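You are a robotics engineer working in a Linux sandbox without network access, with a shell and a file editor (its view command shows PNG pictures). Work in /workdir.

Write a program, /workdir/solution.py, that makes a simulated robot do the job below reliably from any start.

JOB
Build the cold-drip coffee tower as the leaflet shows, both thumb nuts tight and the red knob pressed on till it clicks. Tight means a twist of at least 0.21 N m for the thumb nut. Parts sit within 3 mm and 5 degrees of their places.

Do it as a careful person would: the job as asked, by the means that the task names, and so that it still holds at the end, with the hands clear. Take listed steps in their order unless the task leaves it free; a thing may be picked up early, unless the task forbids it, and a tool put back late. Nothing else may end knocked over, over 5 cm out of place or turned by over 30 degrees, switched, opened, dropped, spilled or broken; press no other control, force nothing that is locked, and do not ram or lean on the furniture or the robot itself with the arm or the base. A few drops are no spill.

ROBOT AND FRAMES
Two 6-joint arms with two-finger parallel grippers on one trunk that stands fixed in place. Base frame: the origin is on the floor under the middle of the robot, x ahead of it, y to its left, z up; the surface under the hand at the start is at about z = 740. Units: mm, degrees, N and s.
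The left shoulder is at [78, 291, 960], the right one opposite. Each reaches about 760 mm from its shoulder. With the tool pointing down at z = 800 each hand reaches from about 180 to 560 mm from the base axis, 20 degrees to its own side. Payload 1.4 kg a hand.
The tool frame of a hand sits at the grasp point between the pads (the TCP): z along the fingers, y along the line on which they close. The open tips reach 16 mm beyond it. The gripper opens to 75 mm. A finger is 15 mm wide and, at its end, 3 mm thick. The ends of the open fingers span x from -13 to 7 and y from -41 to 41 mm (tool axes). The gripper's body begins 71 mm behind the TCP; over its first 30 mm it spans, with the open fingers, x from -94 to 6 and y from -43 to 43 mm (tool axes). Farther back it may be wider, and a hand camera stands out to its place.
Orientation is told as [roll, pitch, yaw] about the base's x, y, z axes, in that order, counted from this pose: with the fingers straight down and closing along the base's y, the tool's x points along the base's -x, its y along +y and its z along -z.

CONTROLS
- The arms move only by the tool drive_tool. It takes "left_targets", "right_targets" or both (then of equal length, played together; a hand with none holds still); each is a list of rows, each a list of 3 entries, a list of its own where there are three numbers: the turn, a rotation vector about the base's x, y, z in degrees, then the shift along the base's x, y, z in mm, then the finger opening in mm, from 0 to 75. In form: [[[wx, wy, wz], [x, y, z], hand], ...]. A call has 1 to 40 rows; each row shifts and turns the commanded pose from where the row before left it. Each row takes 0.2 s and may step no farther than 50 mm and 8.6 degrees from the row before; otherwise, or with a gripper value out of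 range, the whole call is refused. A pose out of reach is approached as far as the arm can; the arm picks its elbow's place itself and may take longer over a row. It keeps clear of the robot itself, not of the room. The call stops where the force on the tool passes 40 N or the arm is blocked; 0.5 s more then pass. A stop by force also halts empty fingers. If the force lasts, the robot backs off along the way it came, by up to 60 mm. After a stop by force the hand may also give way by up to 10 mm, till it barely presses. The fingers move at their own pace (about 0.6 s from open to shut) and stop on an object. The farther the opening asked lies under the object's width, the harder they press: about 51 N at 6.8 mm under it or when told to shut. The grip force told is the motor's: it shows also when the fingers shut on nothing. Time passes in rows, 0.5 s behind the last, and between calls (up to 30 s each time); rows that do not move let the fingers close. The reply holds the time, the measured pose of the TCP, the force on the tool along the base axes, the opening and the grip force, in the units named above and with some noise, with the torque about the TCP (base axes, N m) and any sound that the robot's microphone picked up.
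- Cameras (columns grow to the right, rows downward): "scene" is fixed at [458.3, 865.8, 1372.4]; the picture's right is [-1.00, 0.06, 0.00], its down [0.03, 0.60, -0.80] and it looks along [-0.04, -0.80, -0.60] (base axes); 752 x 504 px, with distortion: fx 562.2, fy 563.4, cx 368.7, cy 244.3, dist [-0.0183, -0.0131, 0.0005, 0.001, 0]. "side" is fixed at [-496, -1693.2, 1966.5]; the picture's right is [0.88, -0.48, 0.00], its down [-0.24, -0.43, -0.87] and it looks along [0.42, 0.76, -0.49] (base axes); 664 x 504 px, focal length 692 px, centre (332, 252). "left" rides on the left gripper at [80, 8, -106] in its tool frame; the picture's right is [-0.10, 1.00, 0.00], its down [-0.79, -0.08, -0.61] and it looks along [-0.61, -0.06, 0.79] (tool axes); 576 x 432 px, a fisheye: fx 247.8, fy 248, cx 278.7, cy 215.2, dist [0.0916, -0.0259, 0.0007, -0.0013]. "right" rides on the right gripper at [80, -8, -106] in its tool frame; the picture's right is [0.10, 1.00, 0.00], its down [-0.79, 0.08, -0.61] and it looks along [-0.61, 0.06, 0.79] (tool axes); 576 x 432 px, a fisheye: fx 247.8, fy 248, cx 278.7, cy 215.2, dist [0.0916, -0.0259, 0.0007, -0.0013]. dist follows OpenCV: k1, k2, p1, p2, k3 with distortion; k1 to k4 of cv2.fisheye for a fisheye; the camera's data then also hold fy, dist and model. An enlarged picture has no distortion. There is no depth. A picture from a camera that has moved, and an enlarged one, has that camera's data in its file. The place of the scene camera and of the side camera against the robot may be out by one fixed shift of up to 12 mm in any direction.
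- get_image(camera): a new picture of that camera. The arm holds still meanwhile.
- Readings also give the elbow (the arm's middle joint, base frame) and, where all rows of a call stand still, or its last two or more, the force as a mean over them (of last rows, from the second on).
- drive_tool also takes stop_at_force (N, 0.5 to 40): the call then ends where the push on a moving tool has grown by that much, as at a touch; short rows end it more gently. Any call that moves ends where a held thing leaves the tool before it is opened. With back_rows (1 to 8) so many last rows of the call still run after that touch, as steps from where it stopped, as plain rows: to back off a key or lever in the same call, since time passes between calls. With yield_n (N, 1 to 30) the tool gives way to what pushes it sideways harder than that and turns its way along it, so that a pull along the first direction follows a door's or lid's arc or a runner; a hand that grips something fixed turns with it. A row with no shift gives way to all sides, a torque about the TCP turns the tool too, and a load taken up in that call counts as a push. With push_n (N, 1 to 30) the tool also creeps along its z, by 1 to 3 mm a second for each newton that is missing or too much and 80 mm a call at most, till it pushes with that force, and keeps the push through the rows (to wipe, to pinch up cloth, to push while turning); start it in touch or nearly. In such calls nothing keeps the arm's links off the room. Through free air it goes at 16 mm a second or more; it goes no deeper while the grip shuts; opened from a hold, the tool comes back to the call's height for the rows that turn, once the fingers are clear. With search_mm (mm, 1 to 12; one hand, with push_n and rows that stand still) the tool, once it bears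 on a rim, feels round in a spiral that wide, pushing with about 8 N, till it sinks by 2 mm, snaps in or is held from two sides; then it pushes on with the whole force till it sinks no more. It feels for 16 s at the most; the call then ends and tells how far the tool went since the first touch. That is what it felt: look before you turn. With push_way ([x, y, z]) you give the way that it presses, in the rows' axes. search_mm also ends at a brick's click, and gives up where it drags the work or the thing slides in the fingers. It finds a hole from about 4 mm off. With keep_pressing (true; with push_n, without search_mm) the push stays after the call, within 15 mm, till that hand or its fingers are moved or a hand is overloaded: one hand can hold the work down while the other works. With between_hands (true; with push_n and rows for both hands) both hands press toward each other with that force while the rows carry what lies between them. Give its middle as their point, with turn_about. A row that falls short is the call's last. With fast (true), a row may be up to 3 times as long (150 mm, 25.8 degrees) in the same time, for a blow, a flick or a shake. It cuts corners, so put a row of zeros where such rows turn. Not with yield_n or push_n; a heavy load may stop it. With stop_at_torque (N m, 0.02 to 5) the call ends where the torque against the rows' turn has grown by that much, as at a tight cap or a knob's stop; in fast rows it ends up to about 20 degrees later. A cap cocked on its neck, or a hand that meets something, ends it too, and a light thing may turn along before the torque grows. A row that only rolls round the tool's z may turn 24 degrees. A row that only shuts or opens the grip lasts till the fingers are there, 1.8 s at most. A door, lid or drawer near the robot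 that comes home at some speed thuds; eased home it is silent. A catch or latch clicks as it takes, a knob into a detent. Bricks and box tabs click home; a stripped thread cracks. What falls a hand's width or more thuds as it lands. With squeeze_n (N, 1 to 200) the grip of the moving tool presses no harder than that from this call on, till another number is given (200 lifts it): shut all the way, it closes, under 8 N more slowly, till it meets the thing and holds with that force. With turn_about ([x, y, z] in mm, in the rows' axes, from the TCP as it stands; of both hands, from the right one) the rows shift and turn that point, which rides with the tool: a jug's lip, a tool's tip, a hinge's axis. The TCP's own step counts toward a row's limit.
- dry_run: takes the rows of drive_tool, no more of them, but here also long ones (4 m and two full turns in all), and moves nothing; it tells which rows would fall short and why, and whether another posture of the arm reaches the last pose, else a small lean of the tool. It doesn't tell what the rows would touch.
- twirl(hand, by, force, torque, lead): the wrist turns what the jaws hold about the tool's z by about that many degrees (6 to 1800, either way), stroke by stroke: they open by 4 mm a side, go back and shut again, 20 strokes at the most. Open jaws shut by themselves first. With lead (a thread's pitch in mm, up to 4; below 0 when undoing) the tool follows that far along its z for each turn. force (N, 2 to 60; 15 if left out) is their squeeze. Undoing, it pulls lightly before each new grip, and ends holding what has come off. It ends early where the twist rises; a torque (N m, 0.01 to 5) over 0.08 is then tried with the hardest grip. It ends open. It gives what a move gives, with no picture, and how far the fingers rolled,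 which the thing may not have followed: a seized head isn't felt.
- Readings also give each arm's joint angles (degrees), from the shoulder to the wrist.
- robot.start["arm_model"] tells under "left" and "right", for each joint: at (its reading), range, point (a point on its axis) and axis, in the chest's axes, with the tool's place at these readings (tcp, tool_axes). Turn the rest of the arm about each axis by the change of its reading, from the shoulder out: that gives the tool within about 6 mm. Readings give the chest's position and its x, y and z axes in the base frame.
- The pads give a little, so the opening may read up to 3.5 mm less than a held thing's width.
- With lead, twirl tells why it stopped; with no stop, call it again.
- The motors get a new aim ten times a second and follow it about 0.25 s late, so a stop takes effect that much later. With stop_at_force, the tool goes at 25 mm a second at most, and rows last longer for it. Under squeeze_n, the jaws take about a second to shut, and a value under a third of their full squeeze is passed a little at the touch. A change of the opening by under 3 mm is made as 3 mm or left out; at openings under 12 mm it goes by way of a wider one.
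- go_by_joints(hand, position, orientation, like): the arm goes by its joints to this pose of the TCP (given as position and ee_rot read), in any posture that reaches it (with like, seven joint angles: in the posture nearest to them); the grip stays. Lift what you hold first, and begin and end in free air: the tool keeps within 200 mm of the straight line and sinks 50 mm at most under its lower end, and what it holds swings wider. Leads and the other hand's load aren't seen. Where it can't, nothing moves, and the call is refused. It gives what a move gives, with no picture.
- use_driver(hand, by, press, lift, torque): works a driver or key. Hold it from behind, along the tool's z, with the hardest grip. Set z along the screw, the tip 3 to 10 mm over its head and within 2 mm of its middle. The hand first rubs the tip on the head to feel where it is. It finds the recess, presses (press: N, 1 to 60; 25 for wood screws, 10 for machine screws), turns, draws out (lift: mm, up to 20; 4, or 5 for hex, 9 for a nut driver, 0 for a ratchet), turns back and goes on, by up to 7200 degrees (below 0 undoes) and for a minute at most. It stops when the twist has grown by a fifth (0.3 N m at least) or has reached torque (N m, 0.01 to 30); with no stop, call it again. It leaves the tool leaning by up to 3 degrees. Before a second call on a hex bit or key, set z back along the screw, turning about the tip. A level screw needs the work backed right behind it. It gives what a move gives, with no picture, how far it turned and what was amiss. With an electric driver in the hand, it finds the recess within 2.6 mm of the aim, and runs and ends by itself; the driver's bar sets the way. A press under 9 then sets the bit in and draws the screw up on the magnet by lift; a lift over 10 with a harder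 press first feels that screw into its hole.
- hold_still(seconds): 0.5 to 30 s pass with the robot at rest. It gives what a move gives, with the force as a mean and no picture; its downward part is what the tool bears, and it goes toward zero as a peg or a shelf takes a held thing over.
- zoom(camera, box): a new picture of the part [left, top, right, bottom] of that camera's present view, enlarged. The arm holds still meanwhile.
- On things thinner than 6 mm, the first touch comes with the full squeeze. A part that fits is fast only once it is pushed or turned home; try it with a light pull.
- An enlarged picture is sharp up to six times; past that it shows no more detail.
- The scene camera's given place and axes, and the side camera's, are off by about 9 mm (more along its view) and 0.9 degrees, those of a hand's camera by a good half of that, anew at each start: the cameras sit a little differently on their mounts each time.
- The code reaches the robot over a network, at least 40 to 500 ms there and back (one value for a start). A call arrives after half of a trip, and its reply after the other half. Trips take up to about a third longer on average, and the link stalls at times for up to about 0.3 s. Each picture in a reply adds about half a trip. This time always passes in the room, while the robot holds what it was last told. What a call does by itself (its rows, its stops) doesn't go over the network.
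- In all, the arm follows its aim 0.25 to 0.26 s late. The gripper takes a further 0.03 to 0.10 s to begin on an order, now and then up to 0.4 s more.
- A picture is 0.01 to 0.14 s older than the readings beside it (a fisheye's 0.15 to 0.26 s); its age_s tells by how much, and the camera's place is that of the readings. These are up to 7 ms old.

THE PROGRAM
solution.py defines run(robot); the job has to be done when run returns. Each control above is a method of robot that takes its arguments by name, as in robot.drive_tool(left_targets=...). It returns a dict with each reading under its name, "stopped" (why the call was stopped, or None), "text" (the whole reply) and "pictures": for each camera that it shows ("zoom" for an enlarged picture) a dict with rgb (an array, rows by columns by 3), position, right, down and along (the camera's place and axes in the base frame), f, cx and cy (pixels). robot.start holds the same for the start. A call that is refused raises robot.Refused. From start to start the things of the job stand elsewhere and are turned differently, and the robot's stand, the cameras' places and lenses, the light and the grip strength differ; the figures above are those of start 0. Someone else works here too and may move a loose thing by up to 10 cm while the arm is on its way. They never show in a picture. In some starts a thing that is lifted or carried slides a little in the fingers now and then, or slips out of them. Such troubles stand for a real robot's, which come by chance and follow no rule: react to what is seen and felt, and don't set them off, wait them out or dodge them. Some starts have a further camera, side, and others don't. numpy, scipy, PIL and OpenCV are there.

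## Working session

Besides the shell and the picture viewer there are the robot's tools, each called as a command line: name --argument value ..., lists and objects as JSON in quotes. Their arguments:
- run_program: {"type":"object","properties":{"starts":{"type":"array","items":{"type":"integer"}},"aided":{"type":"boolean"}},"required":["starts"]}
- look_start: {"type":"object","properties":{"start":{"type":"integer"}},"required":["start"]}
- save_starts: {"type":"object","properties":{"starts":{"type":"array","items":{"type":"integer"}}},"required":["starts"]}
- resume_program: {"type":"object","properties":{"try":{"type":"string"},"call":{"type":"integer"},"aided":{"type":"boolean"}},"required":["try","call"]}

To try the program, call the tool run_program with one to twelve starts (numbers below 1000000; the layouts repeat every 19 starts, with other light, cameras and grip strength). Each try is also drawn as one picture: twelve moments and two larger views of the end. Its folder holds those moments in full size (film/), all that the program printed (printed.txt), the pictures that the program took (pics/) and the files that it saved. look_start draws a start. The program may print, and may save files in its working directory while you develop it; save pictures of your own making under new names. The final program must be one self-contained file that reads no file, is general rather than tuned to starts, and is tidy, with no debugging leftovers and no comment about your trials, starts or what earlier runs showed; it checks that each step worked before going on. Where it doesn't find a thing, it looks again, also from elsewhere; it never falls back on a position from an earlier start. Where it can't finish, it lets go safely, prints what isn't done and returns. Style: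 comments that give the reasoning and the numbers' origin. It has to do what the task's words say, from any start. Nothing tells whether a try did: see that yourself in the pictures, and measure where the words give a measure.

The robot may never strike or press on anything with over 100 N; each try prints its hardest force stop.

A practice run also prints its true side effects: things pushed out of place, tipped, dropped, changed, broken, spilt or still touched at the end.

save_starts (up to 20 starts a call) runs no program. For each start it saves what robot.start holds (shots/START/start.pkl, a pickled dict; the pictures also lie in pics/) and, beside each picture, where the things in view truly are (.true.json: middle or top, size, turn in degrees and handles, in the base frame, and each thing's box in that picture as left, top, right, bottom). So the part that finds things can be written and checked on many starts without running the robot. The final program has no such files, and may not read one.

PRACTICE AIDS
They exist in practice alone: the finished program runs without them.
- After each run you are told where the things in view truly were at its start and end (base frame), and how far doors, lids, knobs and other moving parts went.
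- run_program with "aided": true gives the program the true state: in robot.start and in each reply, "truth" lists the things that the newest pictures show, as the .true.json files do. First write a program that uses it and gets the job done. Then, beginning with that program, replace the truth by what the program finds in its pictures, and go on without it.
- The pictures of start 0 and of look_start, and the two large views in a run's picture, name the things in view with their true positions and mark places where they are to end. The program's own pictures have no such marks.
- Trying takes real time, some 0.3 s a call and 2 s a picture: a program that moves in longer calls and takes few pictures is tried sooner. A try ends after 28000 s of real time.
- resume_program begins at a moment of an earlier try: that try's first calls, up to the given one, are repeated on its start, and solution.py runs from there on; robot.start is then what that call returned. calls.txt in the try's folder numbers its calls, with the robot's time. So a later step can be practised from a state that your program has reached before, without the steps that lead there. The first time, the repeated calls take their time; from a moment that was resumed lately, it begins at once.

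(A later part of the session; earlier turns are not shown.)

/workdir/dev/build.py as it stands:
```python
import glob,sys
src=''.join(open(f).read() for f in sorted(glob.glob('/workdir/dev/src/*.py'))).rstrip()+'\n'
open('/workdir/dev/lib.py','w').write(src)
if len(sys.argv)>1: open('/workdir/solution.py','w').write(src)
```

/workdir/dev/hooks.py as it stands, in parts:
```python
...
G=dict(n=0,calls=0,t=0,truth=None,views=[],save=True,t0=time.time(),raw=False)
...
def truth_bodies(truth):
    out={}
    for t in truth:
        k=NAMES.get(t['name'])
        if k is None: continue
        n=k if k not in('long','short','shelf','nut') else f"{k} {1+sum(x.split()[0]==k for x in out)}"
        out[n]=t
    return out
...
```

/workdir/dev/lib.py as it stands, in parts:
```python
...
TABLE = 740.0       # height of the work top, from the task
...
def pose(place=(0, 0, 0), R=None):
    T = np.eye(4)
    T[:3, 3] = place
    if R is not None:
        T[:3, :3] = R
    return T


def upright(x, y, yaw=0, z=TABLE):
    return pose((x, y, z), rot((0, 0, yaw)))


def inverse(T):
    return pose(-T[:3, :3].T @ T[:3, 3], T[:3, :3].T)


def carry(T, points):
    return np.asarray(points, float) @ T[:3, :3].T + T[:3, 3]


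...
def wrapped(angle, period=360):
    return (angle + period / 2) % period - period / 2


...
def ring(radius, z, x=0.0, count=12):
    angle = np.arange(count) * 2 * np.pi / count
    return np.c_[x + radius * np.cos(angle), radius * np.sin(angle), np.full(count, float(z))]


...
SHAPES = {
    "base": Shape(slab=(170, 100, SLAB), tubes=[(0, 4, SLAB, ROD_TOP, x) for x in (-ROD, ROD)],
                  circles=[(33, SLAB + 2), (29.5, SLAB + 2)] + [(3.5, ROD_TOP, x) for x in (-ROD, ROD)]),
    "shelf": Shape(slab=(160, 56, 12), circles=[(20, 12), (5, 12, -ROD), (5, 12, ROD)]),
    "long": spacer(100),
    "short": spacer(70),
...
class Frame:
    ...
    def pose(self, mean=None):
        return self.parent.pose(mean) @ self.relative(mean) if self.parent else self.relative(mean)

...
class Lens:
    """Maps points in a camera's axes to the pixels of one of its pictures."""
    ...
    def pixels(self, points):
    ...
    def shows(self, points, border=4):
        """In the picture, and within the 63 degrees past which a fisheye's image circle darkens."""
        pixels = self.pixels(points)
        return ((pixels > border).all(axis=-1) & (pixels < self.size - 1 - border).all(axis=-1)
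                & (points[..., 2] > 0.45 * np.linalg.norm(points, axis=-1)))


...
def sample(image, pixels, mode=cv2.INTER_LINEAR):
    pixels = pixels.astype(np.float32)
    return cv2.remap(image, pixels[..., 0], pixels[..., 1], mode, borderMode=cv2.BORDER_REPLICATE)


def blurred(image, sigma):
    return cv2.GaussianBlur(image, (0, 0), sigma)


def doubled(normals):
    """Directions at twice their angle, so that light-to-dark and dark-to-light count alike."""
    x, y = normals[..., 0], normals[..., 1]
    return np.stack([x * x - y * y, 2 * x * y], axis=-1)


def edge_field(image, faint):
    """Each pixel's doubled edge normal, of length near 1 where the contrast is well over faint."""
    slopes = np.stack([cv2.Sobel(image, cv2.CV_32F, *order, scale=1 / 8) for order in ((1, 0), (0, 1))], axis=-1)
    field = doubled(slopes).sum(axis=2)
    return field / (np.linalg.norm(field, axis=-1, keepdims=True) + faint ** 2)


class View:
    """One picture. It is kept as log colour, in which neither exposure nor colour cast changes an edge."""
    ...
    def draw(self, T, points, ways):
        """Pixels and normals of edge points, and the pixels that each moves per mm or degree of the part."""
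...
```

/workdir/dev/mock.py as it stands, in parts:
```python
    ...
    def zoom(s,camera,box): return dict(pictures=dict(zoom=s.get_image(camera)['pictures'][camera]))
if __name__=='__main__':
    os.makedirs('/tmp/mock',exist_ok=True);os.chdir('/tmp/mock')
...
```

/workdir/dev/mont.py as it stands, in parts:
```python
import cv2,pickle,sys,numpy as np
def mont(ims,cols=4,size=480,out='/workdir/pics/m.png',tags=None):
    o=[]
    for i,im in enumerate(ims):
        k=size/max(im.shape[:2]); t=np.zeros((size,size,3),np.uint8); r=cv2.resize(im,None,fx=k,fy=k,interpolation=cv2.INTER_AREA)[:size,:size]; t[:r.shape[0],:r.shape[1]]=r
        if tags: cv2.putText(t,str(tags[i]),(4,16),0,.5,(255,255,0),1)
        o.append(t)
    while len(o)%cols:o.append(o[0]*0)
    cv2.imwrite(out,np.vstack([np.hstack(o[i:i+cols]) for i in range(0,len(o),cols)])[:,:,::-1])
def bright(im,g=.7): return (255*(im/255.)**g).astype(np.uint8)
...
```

run_program --starts '[0,3,5,7,10,13,16,17]' --aided true

```text
start 0: the program ran to its end; ended at 30 s after 40 calls; force stops 0; side effects: none; picture: runs/012_start0/film.png
truly, at the start (base frame, mm): dripper base middle [381.0, 41.0, 852.0], turned -92.0 degrees; long spacer middle [570.0, 311.0, 800.0], turned -67.0 degrees; short spacer middle [609.0, 219.0, 785.0], turned -67.0 degrees; walnut shelf middle [433.0, 332.0, 746.0], turned -93.0 degrees; long spacer middle [589.0, 265.0, 800.0], turned -67.0 degrees; short spacer middle [628.0, 173.0, 785.0], turned -67.0 degrees; walnut shelf middle [212.0, 304.0, 746.0], turned 80.0 degrees; coffee carafe middle [263.0, 16.0, 777.0], turned 3.0 degrees; filter cup middle [350.0, -361.0, 773.0], turned -100.0 degrees; mesh filter middle [255.0, -249.0, 754.0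], turned -115.0 degrees; shower disc middle [488.0, -273.0, 748.0], turned -101.0 degrees; seat collar middle [476.0, -358.0, 748.0], turned -3.0 degrees; water reservoir middle [442.0, -139.0, 779.0], turned -32.0 degrees; valve rod middle [648.0, 127.0, 799.0], turned -67.0 degrees; reservoir lid middle [339.0, -104.0, 748.0], turned 123.0 degrees; thumb nut middle [660.0, 437.0, 747.0], turned 158.0 degrees
truly, at the end (base frame, mm): dripper base middle [381.0, 41.0, 852.0], turned -92.0 degrees; long spacer middle [570.0, 311.0, 800.0], turned -67.0 degrees; short spacer middle [609.0, 219.0, 785.0], turned -67.0 degrees; walnut shelf middle [433.0, 332.0, 746.0], turned -93.0 degrees; long spacer middle [589.0, 265.0, 800.0], turned -67.0 degrees; short spacer middle [628.0, 173.0, 785.0], turned -67.0 degrees; walnut shelf middle [212.0, 304.0, 746.0], turned 80.0 degrees; coffee carafe middle [263.0, 16.0, 777.0], turned 3.0 degrees; filter cup middle [350.0, -361.0, 773.0], turned -100.0 degrees; mesh filter middle [255.0, -249.0, 754.0], turned -115.0 degrees; shower disc middle [488.0, -273.0, 748.0], turned -101.0 degrees; seat collar middle [476.0, -358.0, 748.0], turned -3.0 degrees; water reservoir middle [442.0, -139.0, 779.0], turned -32.0 degrees; valve rod middle [648.0, 127.0, 799.0], turned -67.0 degrees; reservoir lid middle [339.0, -104.0, 748.0], turned 123.0 degrees; thumb nut middle [660.0, 437.0, 747.0], turned 158.0 degrees

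start 3: the program ran to its end; ended at 32 s after 40 calls; force stops 0; side effects: none; picture: runs/012_start3/film.png
truly, at the start (base frame, mm): dripper base middle [457.0, -13.0, 852.0], turned -141.0 degrees; long spacer middle [539.0, 344.0, 800.0], turned -85.0 degrees; short spacer middle [548.0, 244.0, 785.0], turned -85.0 degrees; walnut shelf middle [429.0, 205.0, 746.0], turned -89.0 degrees; long spacer middle [543.0, 294.0, 800.0], turned -85.0 degrees; short spacer middle [553.0, 194.0, 785.0], turned -85.0 degrees; walnut shelf middle [329.0, 180.0, 746.0], turned -78.0 degrees; coffee carafe middle [661.0, -37.0, 777.0], turned 98.0 degrees; filter cup middle [286.0, -162.0, 773.0], turned 16.0 degrees; mesh filter middle [410.0, -328.0, 754.0], turned 124.0 degrees; shower disc middle [446.0, -227.0, 748.0], turned -89.0 degrees; seat collar middle [497.0, -477.0, 748.0], turned 137.0 degrees; water reservoir middle [505.0, -371.0, 779.0], turned -70.0 degrees; valve rod middle [557.0, 144.0, 799.0], turned -85.0 degrees; reservoir lid middle [336.0, -427.0, 748.0], turned -134.0 degrees; thumb nut middle [283.0, 19.0, 747.0], turned -13.0 degrees
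truly, at the end (base frame, mm): dripper base middle [457.0, -13.0, 852.0], turned -141.0 degrees; long spacer middle [539.0, 344.0, 800.0], turned -85.0 degrees; short spacer middle [548.0, 244.0, 785.0], turned -85.0 degrees; walnut shelf middle [429.0, 205.0, 746.0], turned -89.0 degrees; long spacer middle [543.0, 294.0, 800.0], turned -85.0 degrees; short spacer middle [553.0, 194.0, 785.0], turned -85.0 degrees; walnut shelf middle [329.0, 180.0, 746.0], turned -78.0 degrees; coffee carafe middle [661.0, -37.0, 777.0], turned 98.0 degrees; filter cup middle [286.0, -162.0, 773.0], turned 16.0 degrees; mesh filter middle [410.0, -328.0, 754.0], turned 124.0 degrees; shower disc middle [446.0, -227.0, 748.0], turned -89.0 degrees; seat collar middle [497.0, -477.0, 748.0], turned 137.0 degrees; water reservoir middle [505.0, -371.0, 779.0], turned -70.0 degrees; valve rod middle [557.0, 144.0, 799.0], turned -85.0 degrees; reservoir lid middle [336.0, -427.0, 748.0], turned -134.0 degrees; thumb nut middle [283.0, 19.0, 747.0], turned -13.0 degrees

start 5: the program ran to its end; ended at 36 s after 40 calls; force stops 0; side effects: none; picture: runs/012_start5/film.png
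truly, at the start (base frame, mm): dripper base middle [289.0, 97.0, 852.0], turned 11.0 degrees; long spacer middle [496.0, 446.0, 800.0], turned -90.0 degrees; short spacer middle [497.0, 346.0, 785.0], turned -90.0 degrees; walnut shelf middle [365.0, 295.0, 746.0], turned 77.0 degrees; long spacer middle [496.0, 396.0, 800.0], turned -90.0 degrees; short spacer middle [497.0, 296.0, 785.0], turned -90.0 degrees; walnut shelf middle [221.0, 375.0, 746.0], turned -98.0 degrees; coffee carafe middle [513.0, 155.0, 777.0], turned -93.0 degrees; filter cup middle [452.0, 39.0, 773.0], turned -12.0 degrees; mesh filter middle [502.0, -146.0, 754.0], turned -83.0 degrees; shower disc middle [376.0, -167.0, 748.0], turned 131.0 degrees; seat collar middle [241.0, -203.0, 748.0], turned 4.0 degrees; water reservoir middle [497.0, -336.0, 779.0], turned -177.0 degrees; valve rod middle [497.0, 246.0, 799.0], turned -90.0 degrees; reservoir lid middle [238.0, 235.0, 748.0], turned 13.0 degrees; thumb nut middle [586.0, 175.0, 747.0], turned 147.0 degrees
truly, at the end (base frame, mm): dripper base middle [289.0, 97.0, 852.0], turned 11.0 degrees; long spacer middle [496.0, 446.0, 800.0], turned -90.0 degrees; short spacer middle [497.0, 346.0, 785.0], turned -90.0 degrees; walnut shelf middle [365.0, 295.0, 746.0], turned 77.0 degrees; long spacer middle [496.0, 396.0, 800.0], turned -90.0 degrees; short spacer middle [497.0, 296.0, 785.0], turned -90.0 degrees; walnut shelf middle [221.0, 375.0, 746.0], turned -98.0 degrees; coffee carafe middle [513.0, 155.0, 777.0], turned -93.0 degrees; filter cup middle [452.0, 39.0, 773.0], turned -12.0 degrees; mesh filter middle [502.0, -146.0, 754.0], turned -83.0 degrees; shower disc middle [376.0, -167.0, 748.0], turned 131.0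 degrees; seat collar middle [241.0, -203.0, 748.0], turned 4.0 degrees; water reservoir middle [497.0, -336.0, 779.0], turned -177.0 degrees; valve rod middle [497.0, 246.0, 799.0], turned -90.0 degrees; reservoir lid middle [238.0, 235.0, 748.0], turned 13.0 degrees; thumb nut middle [586.0, 175.0, 747.0], turned 147.0 degrees

start 7: the program ran to its end; ended at 29 s after 40 calls; force stops 0; side effects: none; picture: runs/012_start7/film.png
truly, at the start (base frame, mm): dripper base middle [558.0, 95.0, 852.0], turned -1.0 degrees; long spacer middle [523.0, 399.0, 800.0], turned -96.0 degrees; short spacer middle [514.0, 300.0, 785.0], turned -96.0 degrees; walnut shelf middle [706.0, 289.0, 746.0], turned -103.0 degrees; long spacer middle [519.0, 350.0, 800.0], turned -96.0 degrees; short spacer middle [509.0, 250.0, 785.0], turned -96.0 degrees; walnut shelf middle [414.0, 398.0, 746.0], turned -98.0 degrees; coffee carafe middle [458.0, -199.0, 777.0], turned 45.0 degrees; filter cup middle [517.0, -96.0, 773.0], turned 153.0 degrees; mesh filter middle [514.0, 1.0, 754.0], turned 4.0 degrees; shower disc middle [354.0, 73.0, 748.0], turned 120.0 degrees; seat collar middle [414.0, -325.0, 748.0], turned 96.0 degrees; water reservoir middle [558.0, -192.0, 779.0], turned 4.0 degrees; valve rod middle [504.0, 200.0, 799.0], turned -96.0 degrees; reservoir lid middle [360.0, -210.0, 748.0], turned -32.0 degrees; thumb nut middle [303.0, 330.0, 747.0], turned -19.0 degrees
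truly, at the end (base frame, mm): dripper base middle [558.0, 95.0, 852.0], turned -1.0 degrees; long spacer middle [523.0, 399.0, 800.0], turned -96.0 degrees; short spacer middle [514.0, 300.0, 785.0], turned -96.0 degrees; walnut shelf middle [706.0, 289.0, 746.0], turned -103.0 degrees; long spacer middle [519.0, 350.0, 800.0], turned -96.0 degrees; short spacer middle [509.0, 250.0, 785.0], turned -96.0 degrees; walnut shelf middle [414.0, 398.0, 746.0], turned -98.0 degrees; coffee carafe middle [458.0, -199.0, 777.0], turned 45.0 degrees; filter cup middle [517.0, -96.0, 773.0], turned 153.0 degrees; mesh filter middle [514.0, 1.0, 754.0], turned 4.0 degrees; shower disc middle [354.0, 73.0, 748.0], turned 120.0 degrees; seat collar middle [414.0, -325.0, 748.0], turned 96.0 degrees; water reservoir middle [558.0, -192.0, 779.0], turned 4.0 degrees; valve rod middle [504.0, 200.0, 799.0], turned -96.0 degrees; reservoir lid middle [360.0, -210.0, 748.0], turned -32.0 degrees; thumb nut middle [303.0, 330.0, 747.0], turned -19.0 degrees

start 10: the program ran to its end; ended at 35 s after 40 calls; force stops 0; side effects: none; picture: runs/012_start10/film.png
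truly, at the start (base frame, mm): dripper base middle [370.0, 101.0, 852.0], turned -78.0 degrees; long spacer middle [540.0, 449.0, 800.0], turned -90.0 degrees; short spacer middle [540.0, 349.0, 785.0], turned -90.0 degrees; walnut shelf middle [450.0, 339.0, 746.0], turned -84.0 degrees; long spacer middle [540.0, 399.0, 800.0], turned -90.0 degrees; short spacer middle [541.0, 299.0, 785.0], turned -90.0 degrees; walnut shelf middle [335.0, 333.0, 746.0], turned -115.0 degrees; coffee carafe middle [549.0, 39.0, 777.0], turned -107.0 degrees; filter cup middle [530.0, 177.0, 773.0], turned 0.0 degrees; mesh filter middle [367.0, -320.0, 754.0], turned 64.0 degrees; shower disc middle [324.0, -67.0, 748.0], turned -115.0 degrees; seat collar middle [475.0, -82.0, 748.0], turned -43.0 degrees; water reservoir middle [508.0, -237.0, 779.0], turned -83.0 degrees; valve rod middle [541.0, 249.0, 799.0], turned -90.0 degrees; reservoir lid middle [365.0, -213.0, 748.0], turned 52.0 degrees; thumb nut middle [467.0, 516.0, 747.0], turned -89.0 degrees
truly, at the end (base frame, mm): dripper base middle [370.0, 101.0, 852.0], turned -78.0 degrees; long spacer middle [540.0, 449.0, 800.0], turned -90.0 degrees; short spacer middle [540.0, 349.0, 785.0], turned -90.0 degrees; walnut shelf middle [450.0, 339.0, 746.0], turned -84.0 degrees; long spacer middle [540.0, 399.0, 800.0], turned -90.0 degrees; short spacer middle [541.0, 299.0, 785.0], turned -90.0 degrees; walnut shelf middle [335.0, 333.0, 746.0], turned -115.0 degrees; coffee carafe middle [549.0, 39.0, 777.0], turned -107.0 degrees; filter cup middle [530.0, 177.0, 773.0], turned 0.0 degrees; mesh filter middle [367.0, -320.0, 754.0], turned 64.0 degrees; shower disc middle [324.0, -67.0, 748.0], turned -115.0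 degrees; seat collar middle [475.0, -82.0, 748.0], turned -43.0 degrees; water reservoir middle [508.0, -237.0, 779.0], turned -83.0 degrees; valve rod middle [541.0, 249.0, 799.0], turned -90.0 degrees; reservoir lid middle [365.0, -213.0, 748.0], turned 52.0 degrees; thumb nut middle [467.0, 516.0, 747.0], turned -89.0 degrees

start 13: the program ran to its end; ended at 39 s after 40 calls; force stops 0; side effects: none; picture: runs/012_start13/film.png
truly, at the start (base frame, mm): dripper base middle [527.0, 103.0, 852.0], turned 21.0 degrees; long spacer middle [495.0, 426.0, 800.0], turned -83.0 degrees; short spacer middle [508.0, 327.0, 785.0], turned -83.0 degrees; walnut shelf middle [695.0, 197.0, 746.0], turned -84.0 degrees; long spacer middle [501.0, 377.0, 800.0], turned -83.0 degrees; short spacer middle [514.0, 277.0, 785.0], turned -83.0 degrees; walnut shelf middle [297.0, 287.0, 746.0], turned -100.0 degrees; coffee carafe middle [291.0, 48.0, 777.0], turned -54.0 degrees; filter cup middle [511.0, -83.0, 773.0], turned 129.0 degrees; mesh filter middle [395.0, -39.0, 754.0], turned -158.0 degrees; shower disc middle [370.0, -126.0, 748.0], turned 113.0 degrees; seat collar middle [443.0, -247.0, 748.0], turned 1.0 degrees; water reservoir middle [333.0, -377.0, 779.0], turned -178.0 degrees; valve rod middle [520.0, 228.0, 799.0], turned -83.0 degrees; reservoir lid middle [329.0, 139.0, 748.0], turned -159.0 degrees; thumb nut middle [377.0, 397.0, 747.0], turned 85.0 degrees
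truly, at the end (base frame, mm): dripper base middle [527.0, 103.0, 852.0], turned 21.0 degrees; long spacer middle [495.0, 426.0, 800.0], turned -83.0 degrees; short spacer middle [508.0, 327.0, 785.0], turned -83.0 degrees; walnut shelf middle [695.0, 197.0, 746.0], turned -84.0 degrees; long spacer middle [501.0, 377.0, 800.0], turned -83.0 degrees; short spacer middle [514.0, 277.0, 785.0], turned -83.0 degrees; walnut shelf middle [297.0, 287.0, 746.0], turned -100.0 degrees; coffee carafe middle [291.0, 48.0, 777.0], turned -54.0 degrees; filter cup middle [511.0, -83.0, 773.0], turned 129.0 degrees; mesh filter middle [395.0, -39.0, 754.0], turned -158.0 degrees; shower disc middle [370.0, -126.0, 748.0], turned 113.0 degrees; seat collar middle [443.0, -247.0, 748.0], turned 1.0 degrees; water reservoir middle [333.0, -377.0, 779.0], turned -178.0 degrees; valve rod middle [520.0, 228.0, 799.0], turned -83.0 degrees; reservoir lid middle [329.0, 139.0, 748.0], turned -159.0 degrees; thumb nut middle [377.0, 397.0, 747.0], turned 85.0 degrees

start 16: the program ran to its end; ended at 33 s after 40 calls; force stops 0; side effects: none; picture: runs/012_start16/film.png
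truly, at the start (base frame, mm): dripper base middle [431.0, 72.0, 852.0], turned -96.0 degrees; long spacer middle [517.0, 417.0, 800.0], turned -66.0 degrees; short spacer middle [558.0, 326.0, 785.0], turned -66.0 degrees; walnut shelf middle [597.0, 123.0, 746.0], turned 17.0 degrees; long spacer middle [537.0, 372.0, 800.0], turned -66.0 degrees; short spacer middle [578.0, 280.0, 785.0], turned -66.0 degrees; walnut shelf middle [272.0, 126.0, 746.0], turned 103.0 degrees; coffee carafe middle [393.0, -346.0, 777.0], turned 177.0 degrees; filter cup middle [499.0, -260.0, 773.0], turned 134.0 degrees; mesh filter middle [431.0, -60.0, 754.0], turned -84.0 degrees; shower disc middle [507.0, -142.0, 748.0], turned 176.0 degrees; seat collar middle [405.0, -161.0, 748.0], turned -138.0 degrees; water reservoir middle [485.0, -383.0, 779.0], turned -142.0 degrees; valve rod middle [599.0, 235.0, 799.0], turned -66.0 degrees; reservoir lid middle [275.0, -46.0, 748.0], turned 64.0 degrees; thumb nut middle [323.0, 298.0, 747.0], turned -28.0 degrees
truly, at the end (base frame, mm): dripper base middle [431.0, 72.0, 852.0], turned -96.0 degrees; long spacer middle [517.0, 417.0, 800.0], turned -66.0 degrees; short spacer middle [558.0, 326.0, 785.0], turned -66.0 degrees; walnut shelf middle [597.0, 123.0, 746.0], turned 17.0 degrees; long spacer middle [537.0, 372.0, 800.0], turned -66.0 degrees; short spacer middle [578.0, 280.0, 785.0], turned -66.0 degrees; walnut shelf middle [272.0, 126.0, 746.0], turned 103.0 degrees; coffee carafe middle [393.0, -346.0, 777.0], turned 177.0 degrees; filter cup middle [499.0, -260.0, 773.0], turned 134.0 degrees; mesh filter middle [431.0, -60.0, 754.0], turned -84.0 degrees; shower disc middle [507.0, -142.0, 748.0], turned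 176.0 degrees; seat collar middle [405.0, -161.0, 748.0], turned -138.0 degrees; water reservoir middle [485.0, -383.0, 779.0], turned -142.0 degrees; valve rod middle [599.0, 235.0, 799.0], turned -66.0 degrees; reservoir lid middle [275.0, -46.0, 748.0], turned 64.0 degrees; thumb nut middle [323.0, 298.0, 747.0], turned -28.0 degrees

start 17: the program ran to its end; ended at 31 s after 40 calls; force stops 0; side effects: none; picture: runs/012_start17/film.png
truly, at the start (base frame, mm): dripper base middle [437.0, -130.0, 852.0], turned -90.0 degrees; long spacer middle [544.0, 189.0, 800.0], turned -72.0 degrees; short spacer middle [574.0, 94.0, 785.0], turned -72.0 degrees; walnut shelf middle [424.0, 92.0, 746.0], turned -93.0 degrees; long spacer middle [559.0, 141.0, 800.0], turned -72.0 degrees; short spacer middle [590.0, 46.0, 785.0], turned -72.0 degrees; walnut shelf middle [295.0, 130.0, 746.0], turned 112.0 degrees; coffee carafe middle [535.0, -364.0, 777.0], turned -19.0 degrees; filter cup middle [543.0, -183.0, 773.0], turned -26.0 degrees; mesh filter middle [629.0, -76.0, 754.0], turned 5.0 degrees; shower disc middle [453.0, -419.0, 748.0], turned -98.0 degrees; seat collar middle [435.0, -531.0, 748.0], turned 101.0 degrees; water reservoir middle [336.0, -253.0, 779.0], turned 1.0 degrees; valve rod middle [605.0, -1.0, 799.0], turned -72.0 degrees; reservoir lid middle [332.0, -377.0, 748.0], turned 24.0 degrees; thumb nut middle [288.0, -98.0, 747.0], turned 127.0 degrees
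truly, at the end (base frame, mm): dripper base middle [437.0, -130.0, 852.0], turned -90.0 degrees; long spacer middle [544.0, 189.0, 800.0], turned -72.0 degrees; short spacer middle [574.0, 94.0, 785.0], turned -72.0 degrees; walnut shelf middle [424.0, 92.0, 746.0], turned -93.0 degrees; long spacer middle [559.0, 141.0, 800.0], turned -72.0 degrees; short spacer middle [590.0, 46.0, 785.0], turned -72.0 degrees; walnut shelf middle [295.0, 130.0, 746.0], turned 112.0 degrees; coffee carafe middle [535.0, -364.0, 777.0], turned -19.0 degrees; filter cup middle [543.0, -183.0, 773.0], turned -26.0 degrees; mesh filter middle [629.0, -76.0, 754.0], turned 5.0 degrees; shower disc middle [453.0, -419.0, 748.0], turned -98.0 degrees; seat collar middle [435.0, -531.0, 748.0], turned 101.0 degrees; water reservoir middle [336.0, -253.0, 779.0], turned 1.0 degrees; valve rod middle [605.0, -1.0, 799.0], turned -72.0 degrees; reservoir lid middle [332.0, -377.0, 748.0], turned 24.0 degrees; thumb nut middle [288.0, -98.0, 747.0], turned 127.0 degrees
```

```bash
cd /workdir; grep -c ' ok ' runs/012_start*/log.txt | tr '\n' ' '; grep -h BAD runs/012_start*/log.txt | cut -c1-80; cat > dev/o3.py <<'E'
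from lib import *; from mont import *; import glob
def load(run,tags):
    out=[]
    for f in sorted(glob.glob(f'/workdir/runs/{run}/v/*.pkl')):
        d=pickle.load(open(f,'rb'))
        if d['tag'] in tags: out.append(d)
    return out
if __name__=='__main__':
  ims=[]
  for s in (0,3,5,7,10,13,16,17):
    k=.62;y,x=np.meshgrid(np.arange(640,-640,-1/k),np.arange(820,120,-1/k));X=np.dstack([x,y,x*0+742]);acc=np.zeros(X.shape);best=np.zeros(x.shape);cnt=0*best
    for d in load(f'012_start{s}',['survey']):
        L=Lens(d['picture']);P=carry(inverse(d['pose']),X);ok=L.shows(P);w=ok/np.linalg.norm(P,axis=2);cnt+=ok
        im=sample(bright(d['picture']['rgb']),L.pixels(P));acc[w>best]=im[w>best];best=np.maximum(w,best)
    im=acc.astype(np.uint8);cv2.putText(im,str(s),(5,20),0,.7,(255,255,0),2);ims.append(im)
  cv2.imwrite('/workdir/pics/m.png',np.vstack([np.hstack(ims[i:i+2]) for i in range(0,8,2)])[:,:,::-1])
E
cd dev; python3 o3.py
```

```text
runs/012_start0/log.txt:17 runs/012_start10/log.txt:16 runs/012_start13/log.txt:14 runs/012_start16/log.txt:17 runs/012_start17/log.txt:16 runs/012_start3/log.txt:15 runs/012_start5/log.txt:18 runs/012_start7/log.txt:15 [20 t19 r40]   v 14 left base BAD q0.67 s5.1 n221 rms0.71 d[1.4 0.5 0.8] [-0.2 -
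[15 t16 r24]   v 10 right base BAD q0.51 s2.3 n499 rms0.78 d[-4.3 -7.3  0.2] [0.
[17 t16 r26]   v 12 right base BAD q0.39 s2.2 n427 rms0.83 d[ 0.2 -3.1 -6.3] [ 0
[20 t17 r27]   v 14 left base BAD q0.82 s5.1 n250 rms0.57 d[-0.7 -1.2  0.9] [-0.
```

View /workdir/pics/m.png

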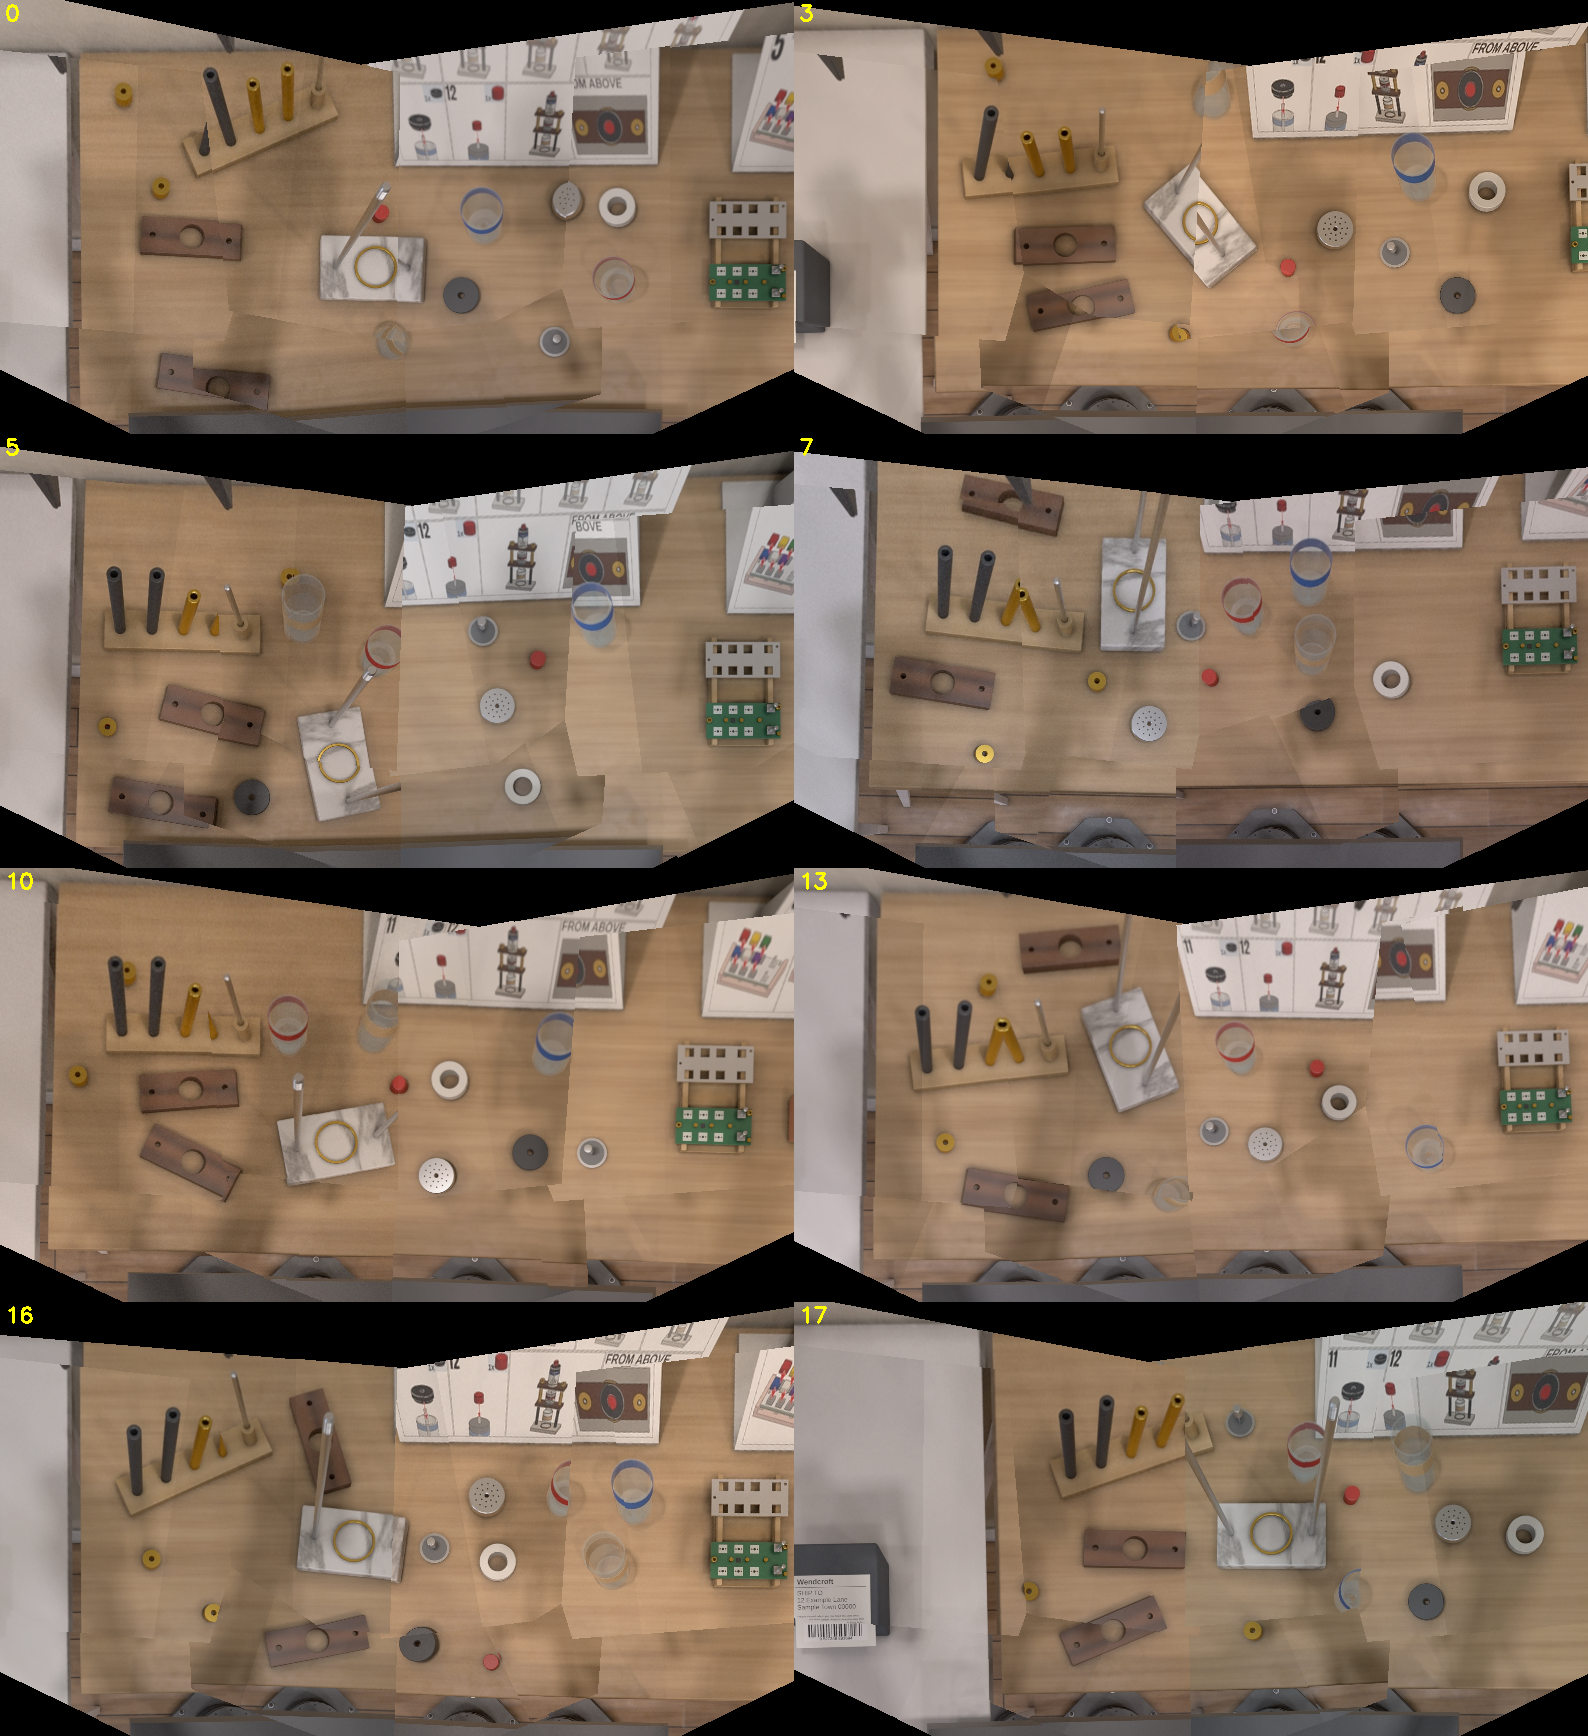

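```bash
cd /workdir/dev && cat > d1.py <<'E'
from o3 import *; from hooks import truth_bodies
np.set_printoptions(precision=2,suppress=True)
T={'carafe':[(28,50)],'cup':[(28,59)],'reservoir':[(28,70)],'mesh':[(15,3)],'disc':[(22,17)],'collar':[(22,17)],'lid':[(22,17)],'nut':[(10,14)],'shelf':[(25,12)],'base':[(24,14)],'long':[(2,40),(2,90)],'short':[(2,30),(2,65)]}
out={k:[] for k in T};W=[]
for s in (0,3,5,7,10,13,16,17):
    tr=truth_bodies(pickle.load(open(f'../runs/012_start{s}/start.pkl','rb'))['truth'])
    for d in load(f'012_start{s}',['survey']):
        L=Lens(d['picture']);im=np.log(d['picture']['rgb'].astype(np.float32)+16)
        px=im[::8,::8].reshape(-1,3);rb=px[:,0]-px[:,2];wood=np.median(px[(rb>.25)&(rb<.8)],axis=0);W.append([s,wood.mean(),wood[0]-wood[1],wood[1]-wood[2]])
        for n,t in tr.items():
            k=n.split()[0]
            if k not in T: continue
            X=np.vstack([ring(r,z+740) for r,z in T[k]])+[*t['centre'][:2],0];P=carry(inverse(d['pose']),X)
            if L.shows(P).all():
                c=sample(im,L.pixels(P)[None])[0].mean(0)-wood;out[k].append([c.mean(),c[0]-c[1],c[1]-c[2]])
W=np.array(W);print('wood',np.percentile(W[:,1:],[0,5,50,95,100],axis=0).T)
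for k,v in out.items():
    p=np.percentile(v,[5,25,50,75,95],axis=0).T;print(k.ljust(10),len(v),p[0],p[1],p[2])
E
python3 d1.py
```

```text
wood [[ 4.37  4.5   4.65  4.81  4.88]
 [ 0.18  0.2   0.26  0.3   0.38]
 [-0.04  0.22  0.29  0.36  0.39]]
carafe     19 [-0.24 -0.15 -0.08 -0.04  0.04] [-0.06 -0.05 -0.04 -0.03 -0.02] [-0.08 -0.06 -0.03 -0.01  0.03]
cup        23 [-0.45 -0.33 -0.14 -0.08  0.03] [-0.05  0.01  0.08  0.2   0.41] [-0.17 -0.14 -0.11 -0.09 -0.07]
reservoir  23 [-0.33 -0.28 -0.14 -0.06  0.08] [-0.34 -0.22 -0.19 -0.14 -0.05] [-0.56 -0.36 -0.29 -0.21 -0.08]
mesh       32 [-0.36 -0.25 -0.2  -0.14 -0.01] [-0.21 -0.19 -0.18 -0.16 -0.13] [-0.28 -0.27 -0.24 -0.22 -0.17]
disc       33 [-0.13 -0.05 -0.    0.04  0.25] [-0.19 -0.17 -0.14 -0.11 -0.09] [-0.26 -0.22 -0.19 -0.14 -0.11]
collar     25 [-0.07  0.11  0.28  0.44  0.48] [-0.19 -0.18 -0.15 -0.11 -0.08] [-0.24 -0.23 -0.18 -0.14 -0.09]
lid        29 [-0.74 -0.64 -0.55 -0.49 -0.26] [-0.22 -0.19 -0.19 -0.14 -0.12] [-0.3  -0.27 -0.23 -0.18 -0.14]
nut        26 [-0.48 -0.41 -0.29 -0.19 -0.07] [0.01 0.04 0.05 0.06 0.09] [0.28 0.38 0.56 0.59 0.65]
shelf      48 [-0.6  -0.49 -0.43 -0.35 -0.24] [-0.01  0.03  0.05  0.06  0.09] [-0.16 -0.11 -0.08 -0.06 -0.04]
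base       27 [0.   0.12 0.2  0.32 0.46] [-0.18 -0.17 -0.16 -0.15 -0.12] [-0.26 -0.24 -0.2  -0.18 -0.08]
long       51 [-1.02 -0.95 -0.88 -0.79 -0.21] [-0.18 -0.16 -0.14 -0.12 -0.03] [-0.28 -0.26 -0.24 -0.19 -0.04]
short      46 [-0.87 -0.76 -0.62 -0.51 -0.21] [0.04 0.14 0.17 0.21 0.22] [0.14 0.73 0.83 0.88 0.94]
```

```bash
cd /workdir && cat > dev/src/45_search.py <<'E'
# ---------------------------------------------------------------------------
# Finding things: pictures are laid flat on level planes, where a standing
# part shows as circles of known size and height round a known colour.
# ---------------------------------------------------------------------------

# Per kind: circles (radius, height); rings on which its colour is sampled; that colour as log
# brightness, red over green and green over blue, each against the wooden top; and its spread.
SIGNS = {
    "base": ([(33, 16), (29.5, 16)], [(24, 16), (42, 16)], (0.2, -0.16, -0.2), (0.3, 0.08, 0.1)),
    "shelf": ([(20, 12)], [(24, 12)], (-0.43, 0.05, -0.08), (0.25, 0.08, 0.1)),
    "long": ([(9, 110)], [(2, 42), (2, 78)], (-0.88, -0.14, -0.24), (0.3, 0.1, 0.12)),
    "short": ([(9, 78)], [(2, 28), (2, 64)], (-0.62, 0.17, 0.8), (0.35, 0.12, 0.3)),
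    "carafe": ([(28.5, 42), (28.5, 58)], [(28, 50)], (-0.08, -0.04, -0.03), (0.25, 0.07, 0.08)),
    "cup": ([(28.5, 54), (28.5, 64)], [(28, 58)], (-0.2, 0.18, -0.11), (0.3, 0.17, 0.08)),
    "reservoir": ([(28.5, 64), (28.5, 78)], [(28, 70)], (-0.15, -0.23, -0.36), (0.3, 0.13, 0.18)),
    "mesh": ([(24, 3), (20, 3), (6, 28)], [(15, 3)], (-0.2, -0.18, -0.24), (0.25, 0.08, 0.1)),
    "disc": ([(27.5, 16), (3.5, 16)], [(23, 16), (7, 16)], (0.03, -0.14, -0.19), (0.3, 0.08, 0.1)),
    "collar": ([(27.5, 16), (15.5, 16)], [(22, 16)], (0.28, -0.15, -0.18), (0.3, 0.08, 0.1)),
    "lid": ([(27.5, 16), (5.3, 16)], [(22, 16), (12, 16)], (-0.57, -0.19, -0.23), (0.25, 0.08, 0.1)),
    "nut": ([(14, 12), (4.5, 12)], [(10, 12)], (-0.25, 0.05, 0.5), (0.35, 0.08, 0.2)),
    "knob": ([(12, 12)], [(7, 12)], (-0.35, 0.55, -0.25), (0.3, 0.25, 0.12)),
}


def tint(colour):
    return np.stack([colour.mean(axis=-1), colour[..., 0] - colour[..., 1], colour[..., 1] - colour[..., 2]], axis=-1)


def likeness(tints, expected, spread):
    return np.exp(-0.5 * (((tints - expected) / spread) ** 2).mean(axis=-1))


class Search:
    """Scores from 0 to 1, over a grid on the table, for kinds of part standing there."""

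    STEP = 1.5

    def __init__(self, kinds, x0=140, x1=780, y0=-660, y1=660):
        self.grid = np.stack(np.meshgrid(np.arange(x0, x1, self.STEP), np.arange(y0, y1, self.STEP)), axis=-1)
        self.scores = {kind: [] for kind in kinds}
        self.paper, self.views = [], []

    def kernel(self, radius):
        """A soft ring that sums to one, and the doubled normals on it."""
        line = np.arange(-int(radius / self.STEP) - 3, int(radius / self.STEP) + 4) * self.STEP
        offsets = np.stack(np.meshgrid(line, line), axis=-1)
        distance = np.linalg.norm(offsets, axis=-1, keepdims=True) + 1e-9
        weights = np.exp(-0.5 * ((distance[..., 0] - radius) / 0.8) ** 2)
        return weights / weights.sum(), doubled(offsets / distance)

    def add(self, view):
        back = inverse(view.camera.pose())
        self.views.append((view, back))
        coarse = carry(back, np.pad(self.grid[::16, ::16], ((0, 0), (0, 0), (0, 1)), constant_values=TABLE))
        rows, columns = np.nonzero(view.lens.shows(coarse))
        if len(rows) == 0:
            return
        window = tuple(slice(max(16 * index.min() - 48, 0), 16 * index.max() + 48) for index in (rows, columns))
        tints = tint(view.image[::6, ::6]).reshape(-1, 3)
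        wood = tints[np.abs(tints[:, 1] + tints[:, 2] - 0.55) < 0.27]       # the top is the one large warm area
        if len(wood) < 50:
            return

        @functools.cache
        def level(z):
            points = carry(back, np.pad(self.grid[window], ((0, 0), (0, 0), (0, 1)), constant_values=TABLE + z))
            image = sample(view.image, view.lens.pixels(points))
            return tint(image) - np.median(wood, axis=0), edge_field(image, 0.03), view.lens.shows(points)

        def whole(values, seen):
            spread = np.full(self.grid.shape[:2], np.nan, np.float16)
            spread[window] = np.where(seen, values, np.nan)
            return spread

        self.paper.append(whole(likeness(level(3)[0], (0.25, -0.16, -0.2), (0.3, 0.08, 0.1)), level(3)[2]))
        for kind, scores in self.scores.items():
            circles, rings, colour, spread = SIGNS[kind]
            edges, seen = 0, True
            for radius, z in circles:
                weights, normals = self.kernel(radius)
                edges += sum(cv2.filter2D(level(z)[1][..., i], -1, weights * normals[..., i]) for i in (0, 1))
                seen &= cv2.filter2D(level(z)[2].astype(np.float32), -1, weights) > 0.9
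            alike = [likeness(cv2.filter2D(level(z)[0], -1, self.kernel(r)[0]), colour, spread) for r, z in rings]
            score = np.maximum(edges / len(circles), 0) * np.min(alike, axis=0)
            # Views agree only to some 3 mm, so each lends its score to the neighbourhood.
            scores.append(whole(blurred(cv2.dilate(score, np.ones((5, 5))), 1.5), seen))

    @staticmethod
    def merged(layers):
        """Half the best view and half the mean: a thing may be hidden in some views, but shows in more than one."""
        layers = np.array(layers, np.float32)
        count = np.isfinite(layers).sum(axis=0)
        layers = np.nan_to_num(layers)
        return (layers.max(axis=0) + layers.sum(axis=0) / (count + 0.5)) / 2

    def candidates(self, kind, allowed=True):
        """The best few places for this kind, as score, x and y."""
        if not self.scores[kind]:
            return []
        score, found = self.merged(self.scores[kind]) * allowed, []
        for _ in range(5):
            best = np.unravel_index(score.argmax(), score.shape)
            found.append((float(score[best]), *self.grid[best]))
            score[np.linalg.norm(self.grid - self.grid[best], axis=-1) < 30] = 0
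        return found

    def heading(self, shape, x, y):
        """The turn at which a slab's edges agree best with the views."""
        yaws = np.arange(0, 180, 3)
        agreement = np.zeros(len(yaws))
        for view, back in self.views:
            if view.lens.shows(carry(back, (x, y, TABLE))):
                field = blurred(view.field, 3 * view.lens.focal[0] / 400)       # by 3 mm at the usual distance
                for i, yaw in enumerate(yaws):
                    T = back @ upright(x, y, yaw)
                    points, ways = shape.edges(inverse(T)[:3, 3], 8)
                    pixels, normals, _ = view.draw(T, points, ways)
                    shown = view.lens.shows(carry(T, points))
                    agreement[i] += (sample(field, pixels[None])[0] * doubled(normals))[shown].sum()
        return yaws[agreement.argmax()]

    def leaflet(self):
        """The x of the leaflet's foot and the y of its left end.

        Its foot is a 420 mm line with paper behind, wood before and wood past its left end.
        """
        paper = self.merged(self.paper)
        behind, before, length, beside = (int(size / self.STEP) for size in (20, 20, 420, 60))
        kernel = np.zeros((length + beside, before + behind))
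        kernel[:length, before:], kernel[:length, :before], kernel[length:, before:] = 1, -1, -2
        score = cv2.filter2D(paper, -1, kernel / length / behind, anchor=(before, length), borderType=0)
        score[(self.grid[..., 0] < 450) | (self.grid[..., 1] > 400)] = 0       # a white table stands on the left
        best = np.unravel_index(score.argmax(), score.shape)
        return (float(score[best]), *self.grid[best])


E
python3 dev/build.py; cat > dev/d2.py <<'E'
from o3 import *; from hooks import truth_bodies; import time,types
from lib import View
import lib
np.set_printoptions(precision=2,suppress=True)
import hooks; hooks.G['save']=False
for s in map(int,sys.argv[1:]):
    tr=truth_bodies(pickle.load(open(f'../runs/012_start{s}/start.pkl','rb'))['truth']);t0=time.time()
    S=Search(SIGNS)
    for d in load(f'012_start{s}',['survey']):
        S.add(View(types.SimpleNamespace(pose=lambda d=d:d['pose']),d['picture']))
    q,foot,left=S.leaflet();print('start',s,'leaflet',round(q,2),foot,left,'t',round(time.time()-t0,1))
    x,y=S.grid[...,0],S.grid[...,1]
    allowed=(x>foot-410)&(x<foot+195)&(y>left-470)&(y<left+520)&((x<foot-5)|(y>left+5))
    o=[]
    for k in SIGNS:
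        c=S.candidates(k,allowed);n=2 if k in('long','short','shelf','nut') else 1
        ts=[t for m,t in tr.items() if m.split()[0]==k]
        e=[min([np.hypot(a[1]-t['centre'][0],a[2]-t['centre'][1]) for a in c[:n]]) for t in ts]
        o.append(f"{k} {' '.join(f'{a[0]:.2f}' for a in c[:n])}|{c[n][0]:.2f} e{'/'.join(f'{v:.0f}' for v in e)}")
        if k in('shelf','base'):
            o[-1]+=' y'+'/'.join(f"{wrapped(S.heading(SHAPES[k],*a[1:])-min(ts,key=lambda t:np.hypot(a[1]-t['centre'][0],a[2]-t['centre'][1]))['yaw'],180):.0f}" for a in c[:n])
    print('   ','; '.join(o),round(time.time()-t0,1))
E
cd dev; python3 d2.py 0 3 5 7 & python3 d2.py 10 13 16 17 > /tmp/b.txt; wait; cat /tmp/b.txt
```

```text
start 0 leaflet 0.56 552.5 10.5 t 22.5
    base 0.77|0.38 e5 y2; shelf 0.60 0.36|0.35 e2/221 y0/-26; long 0.67 0.65|0.33 e4/2; short 0.58 0.54|0.20 e2/3; carafe 0.59|0.54 e147; cup 0.69|0.42 e5; reservoir 0.69|0.28 e4; mesh 0.61|0.30 e16; disc 0.62|0.36 e2; collar 0.71|0.51 e3; lid 0.76|0.20 e8; nut 0.69 0.65|0.48 e4; knob 0.58|0.16 e 24.3
start 3 leaflet 0.41 599.0 -87.0 t 21.5
    base 0.68|0.41 e1 y0; shelf 0.71 0.66|0.40 e3/5 y0/-1; long 0.70 0.65|0.22 e11/10; short 0.64 0.63|0.16 e9/7; carafe 0.51|0.47 e223; cup 0.72|0.40 e3; reservoir 0.58|0.28 e3; mesh 0.76|0.35 e2; disc 0.79|0.41 e3; collar 0.68|0.46 e4; lid 0.65|0.25 e5; nut 0.72 0.68|0.42 e2; knob 0.73|0.16 e 23.2
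start 5 leaflet 0.38 539.0 34.5 t 22.4
    base 0.73|0.28 e4 y1; shelf 0.66 0.41|0.39 e4/163 y-2/22; long 0.66 0.62|0.31 e4/2; short 0.60 0.58|0.31 e2/2; carafe 0.56|0.50 e351; cup 0.67|0.41 e6; reservoir 0.47|0.30 e11; mesh 0.63|0.38 e9; disc 0.63|0.30 e9; collar 0.76|0.47 e6; lid 0.59|0.31 e9; nut 0.63 0.57|0.41 e9; knob 0.55|0.19 e 24.1
start 7 leaflet 0.37 629.0 -19.5 t 21.8
    base 0.79|0.39 e4 y1; shelf 0.66 0.50|0.48 e7/7 y-1/1; long 0.67 0.66|0.23 e2/4; short 0.61 0.58|0.23 e2/3; carafe 0.56|0.51 e107; cup 0.62|0.43 e6; reservoir 0.54|0.31 e6; mesh 0.66|0.33 e5; disc 0.63|0.36 e3; collar 0.67|0.51 e5; lid 0.62|0.22 e7; nut 0.70 0.67|0.44 e11; knob 0.63|0.17 e 23.4
start 10 leaflet 0.3 594.5 57.0 t 21.4
    base 0.80|0.41 e4 y-3; shelf 0.67 0.65|0.47 e8/8 y-3/-2; long 0.70 0.62|0.19 e13/11; short 0.64 0.62|0.10 e12/11; carafe 0.61|0.54 e199; cup 0.62|0.40 e5; reservoir 0.66|0.35 e9; mesh 0.75|0.32 e9; disc 0.65|0.38 e4; collar 0.75|0.47 e2; lid 0.78|0.25 e7; nut 0.71 0.67|0.42 e14; knob 0.63|0.19 e 23.2
start 13 leaflet 0.29 579.5 -1.5 t 21.4
    base 0.76|0.26 e7 y0; shelf 0.61 0.48|0.46 e11/4 y-2/-3; long 0.74 0.59|0.26 e2/2; short 0.65 0.64|0.26 e2/2; carafe 0.60|0.53 e187; cup 0.59|0.38 e7; reservoir 0.57|0.41 e20; mesh 0.69|0.39 e0; disc 0.60|0.43 e8; collar 0.63|0.49 e12; lid 0.70|0.26 e5; nut 0.72 0.62|0.50 e2; knob 0.52|0.36 e 22.9
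start 16 leaflet 0.52 591.5 10.5 t 21.8
    base 0.84|0.40 e3 y0; shelf 0.63 0.51|0.41 e8/4 y2/-2; long 0.73 0.64|0.17 e4/6; short 0.62 0.54|0.27 e4/5; carafe 0.60|0.59 e13; cup 0.60|0.41 e10; reservoir 0.63|0.34 e9; mesh 0.77|0.38 e8; disc 0.66|0.42 e7; collar 0.76|0.51 e7; lid 0.78|0.23 e11; nut 0.71 0.65|0.40 e5; knob 0.69|0.20 e 23.5
start 17 leaflet 0.29 602.0 -196.5 t 21.7
    base 0.85|0.32 e3 y0; shelf 0.71 0.69|0.42 e4/9 y2/3; long 0.62 0.60|0.31 e5/5; short 0.57 0.56|0.27 e1/2; carafe 0.60|0.52 e210; cup 0.53|0.49 e0; reservoir 0.71|0.33 e8; mesh 0.55|0.39 e6; disc 0.74|0.40 e4; collar 0.79|0.51 e6; lid 0.70|0.26 e3; nut 0.74 0.72|0.44 e3; knob 0.60|0.16 e 23.4
```

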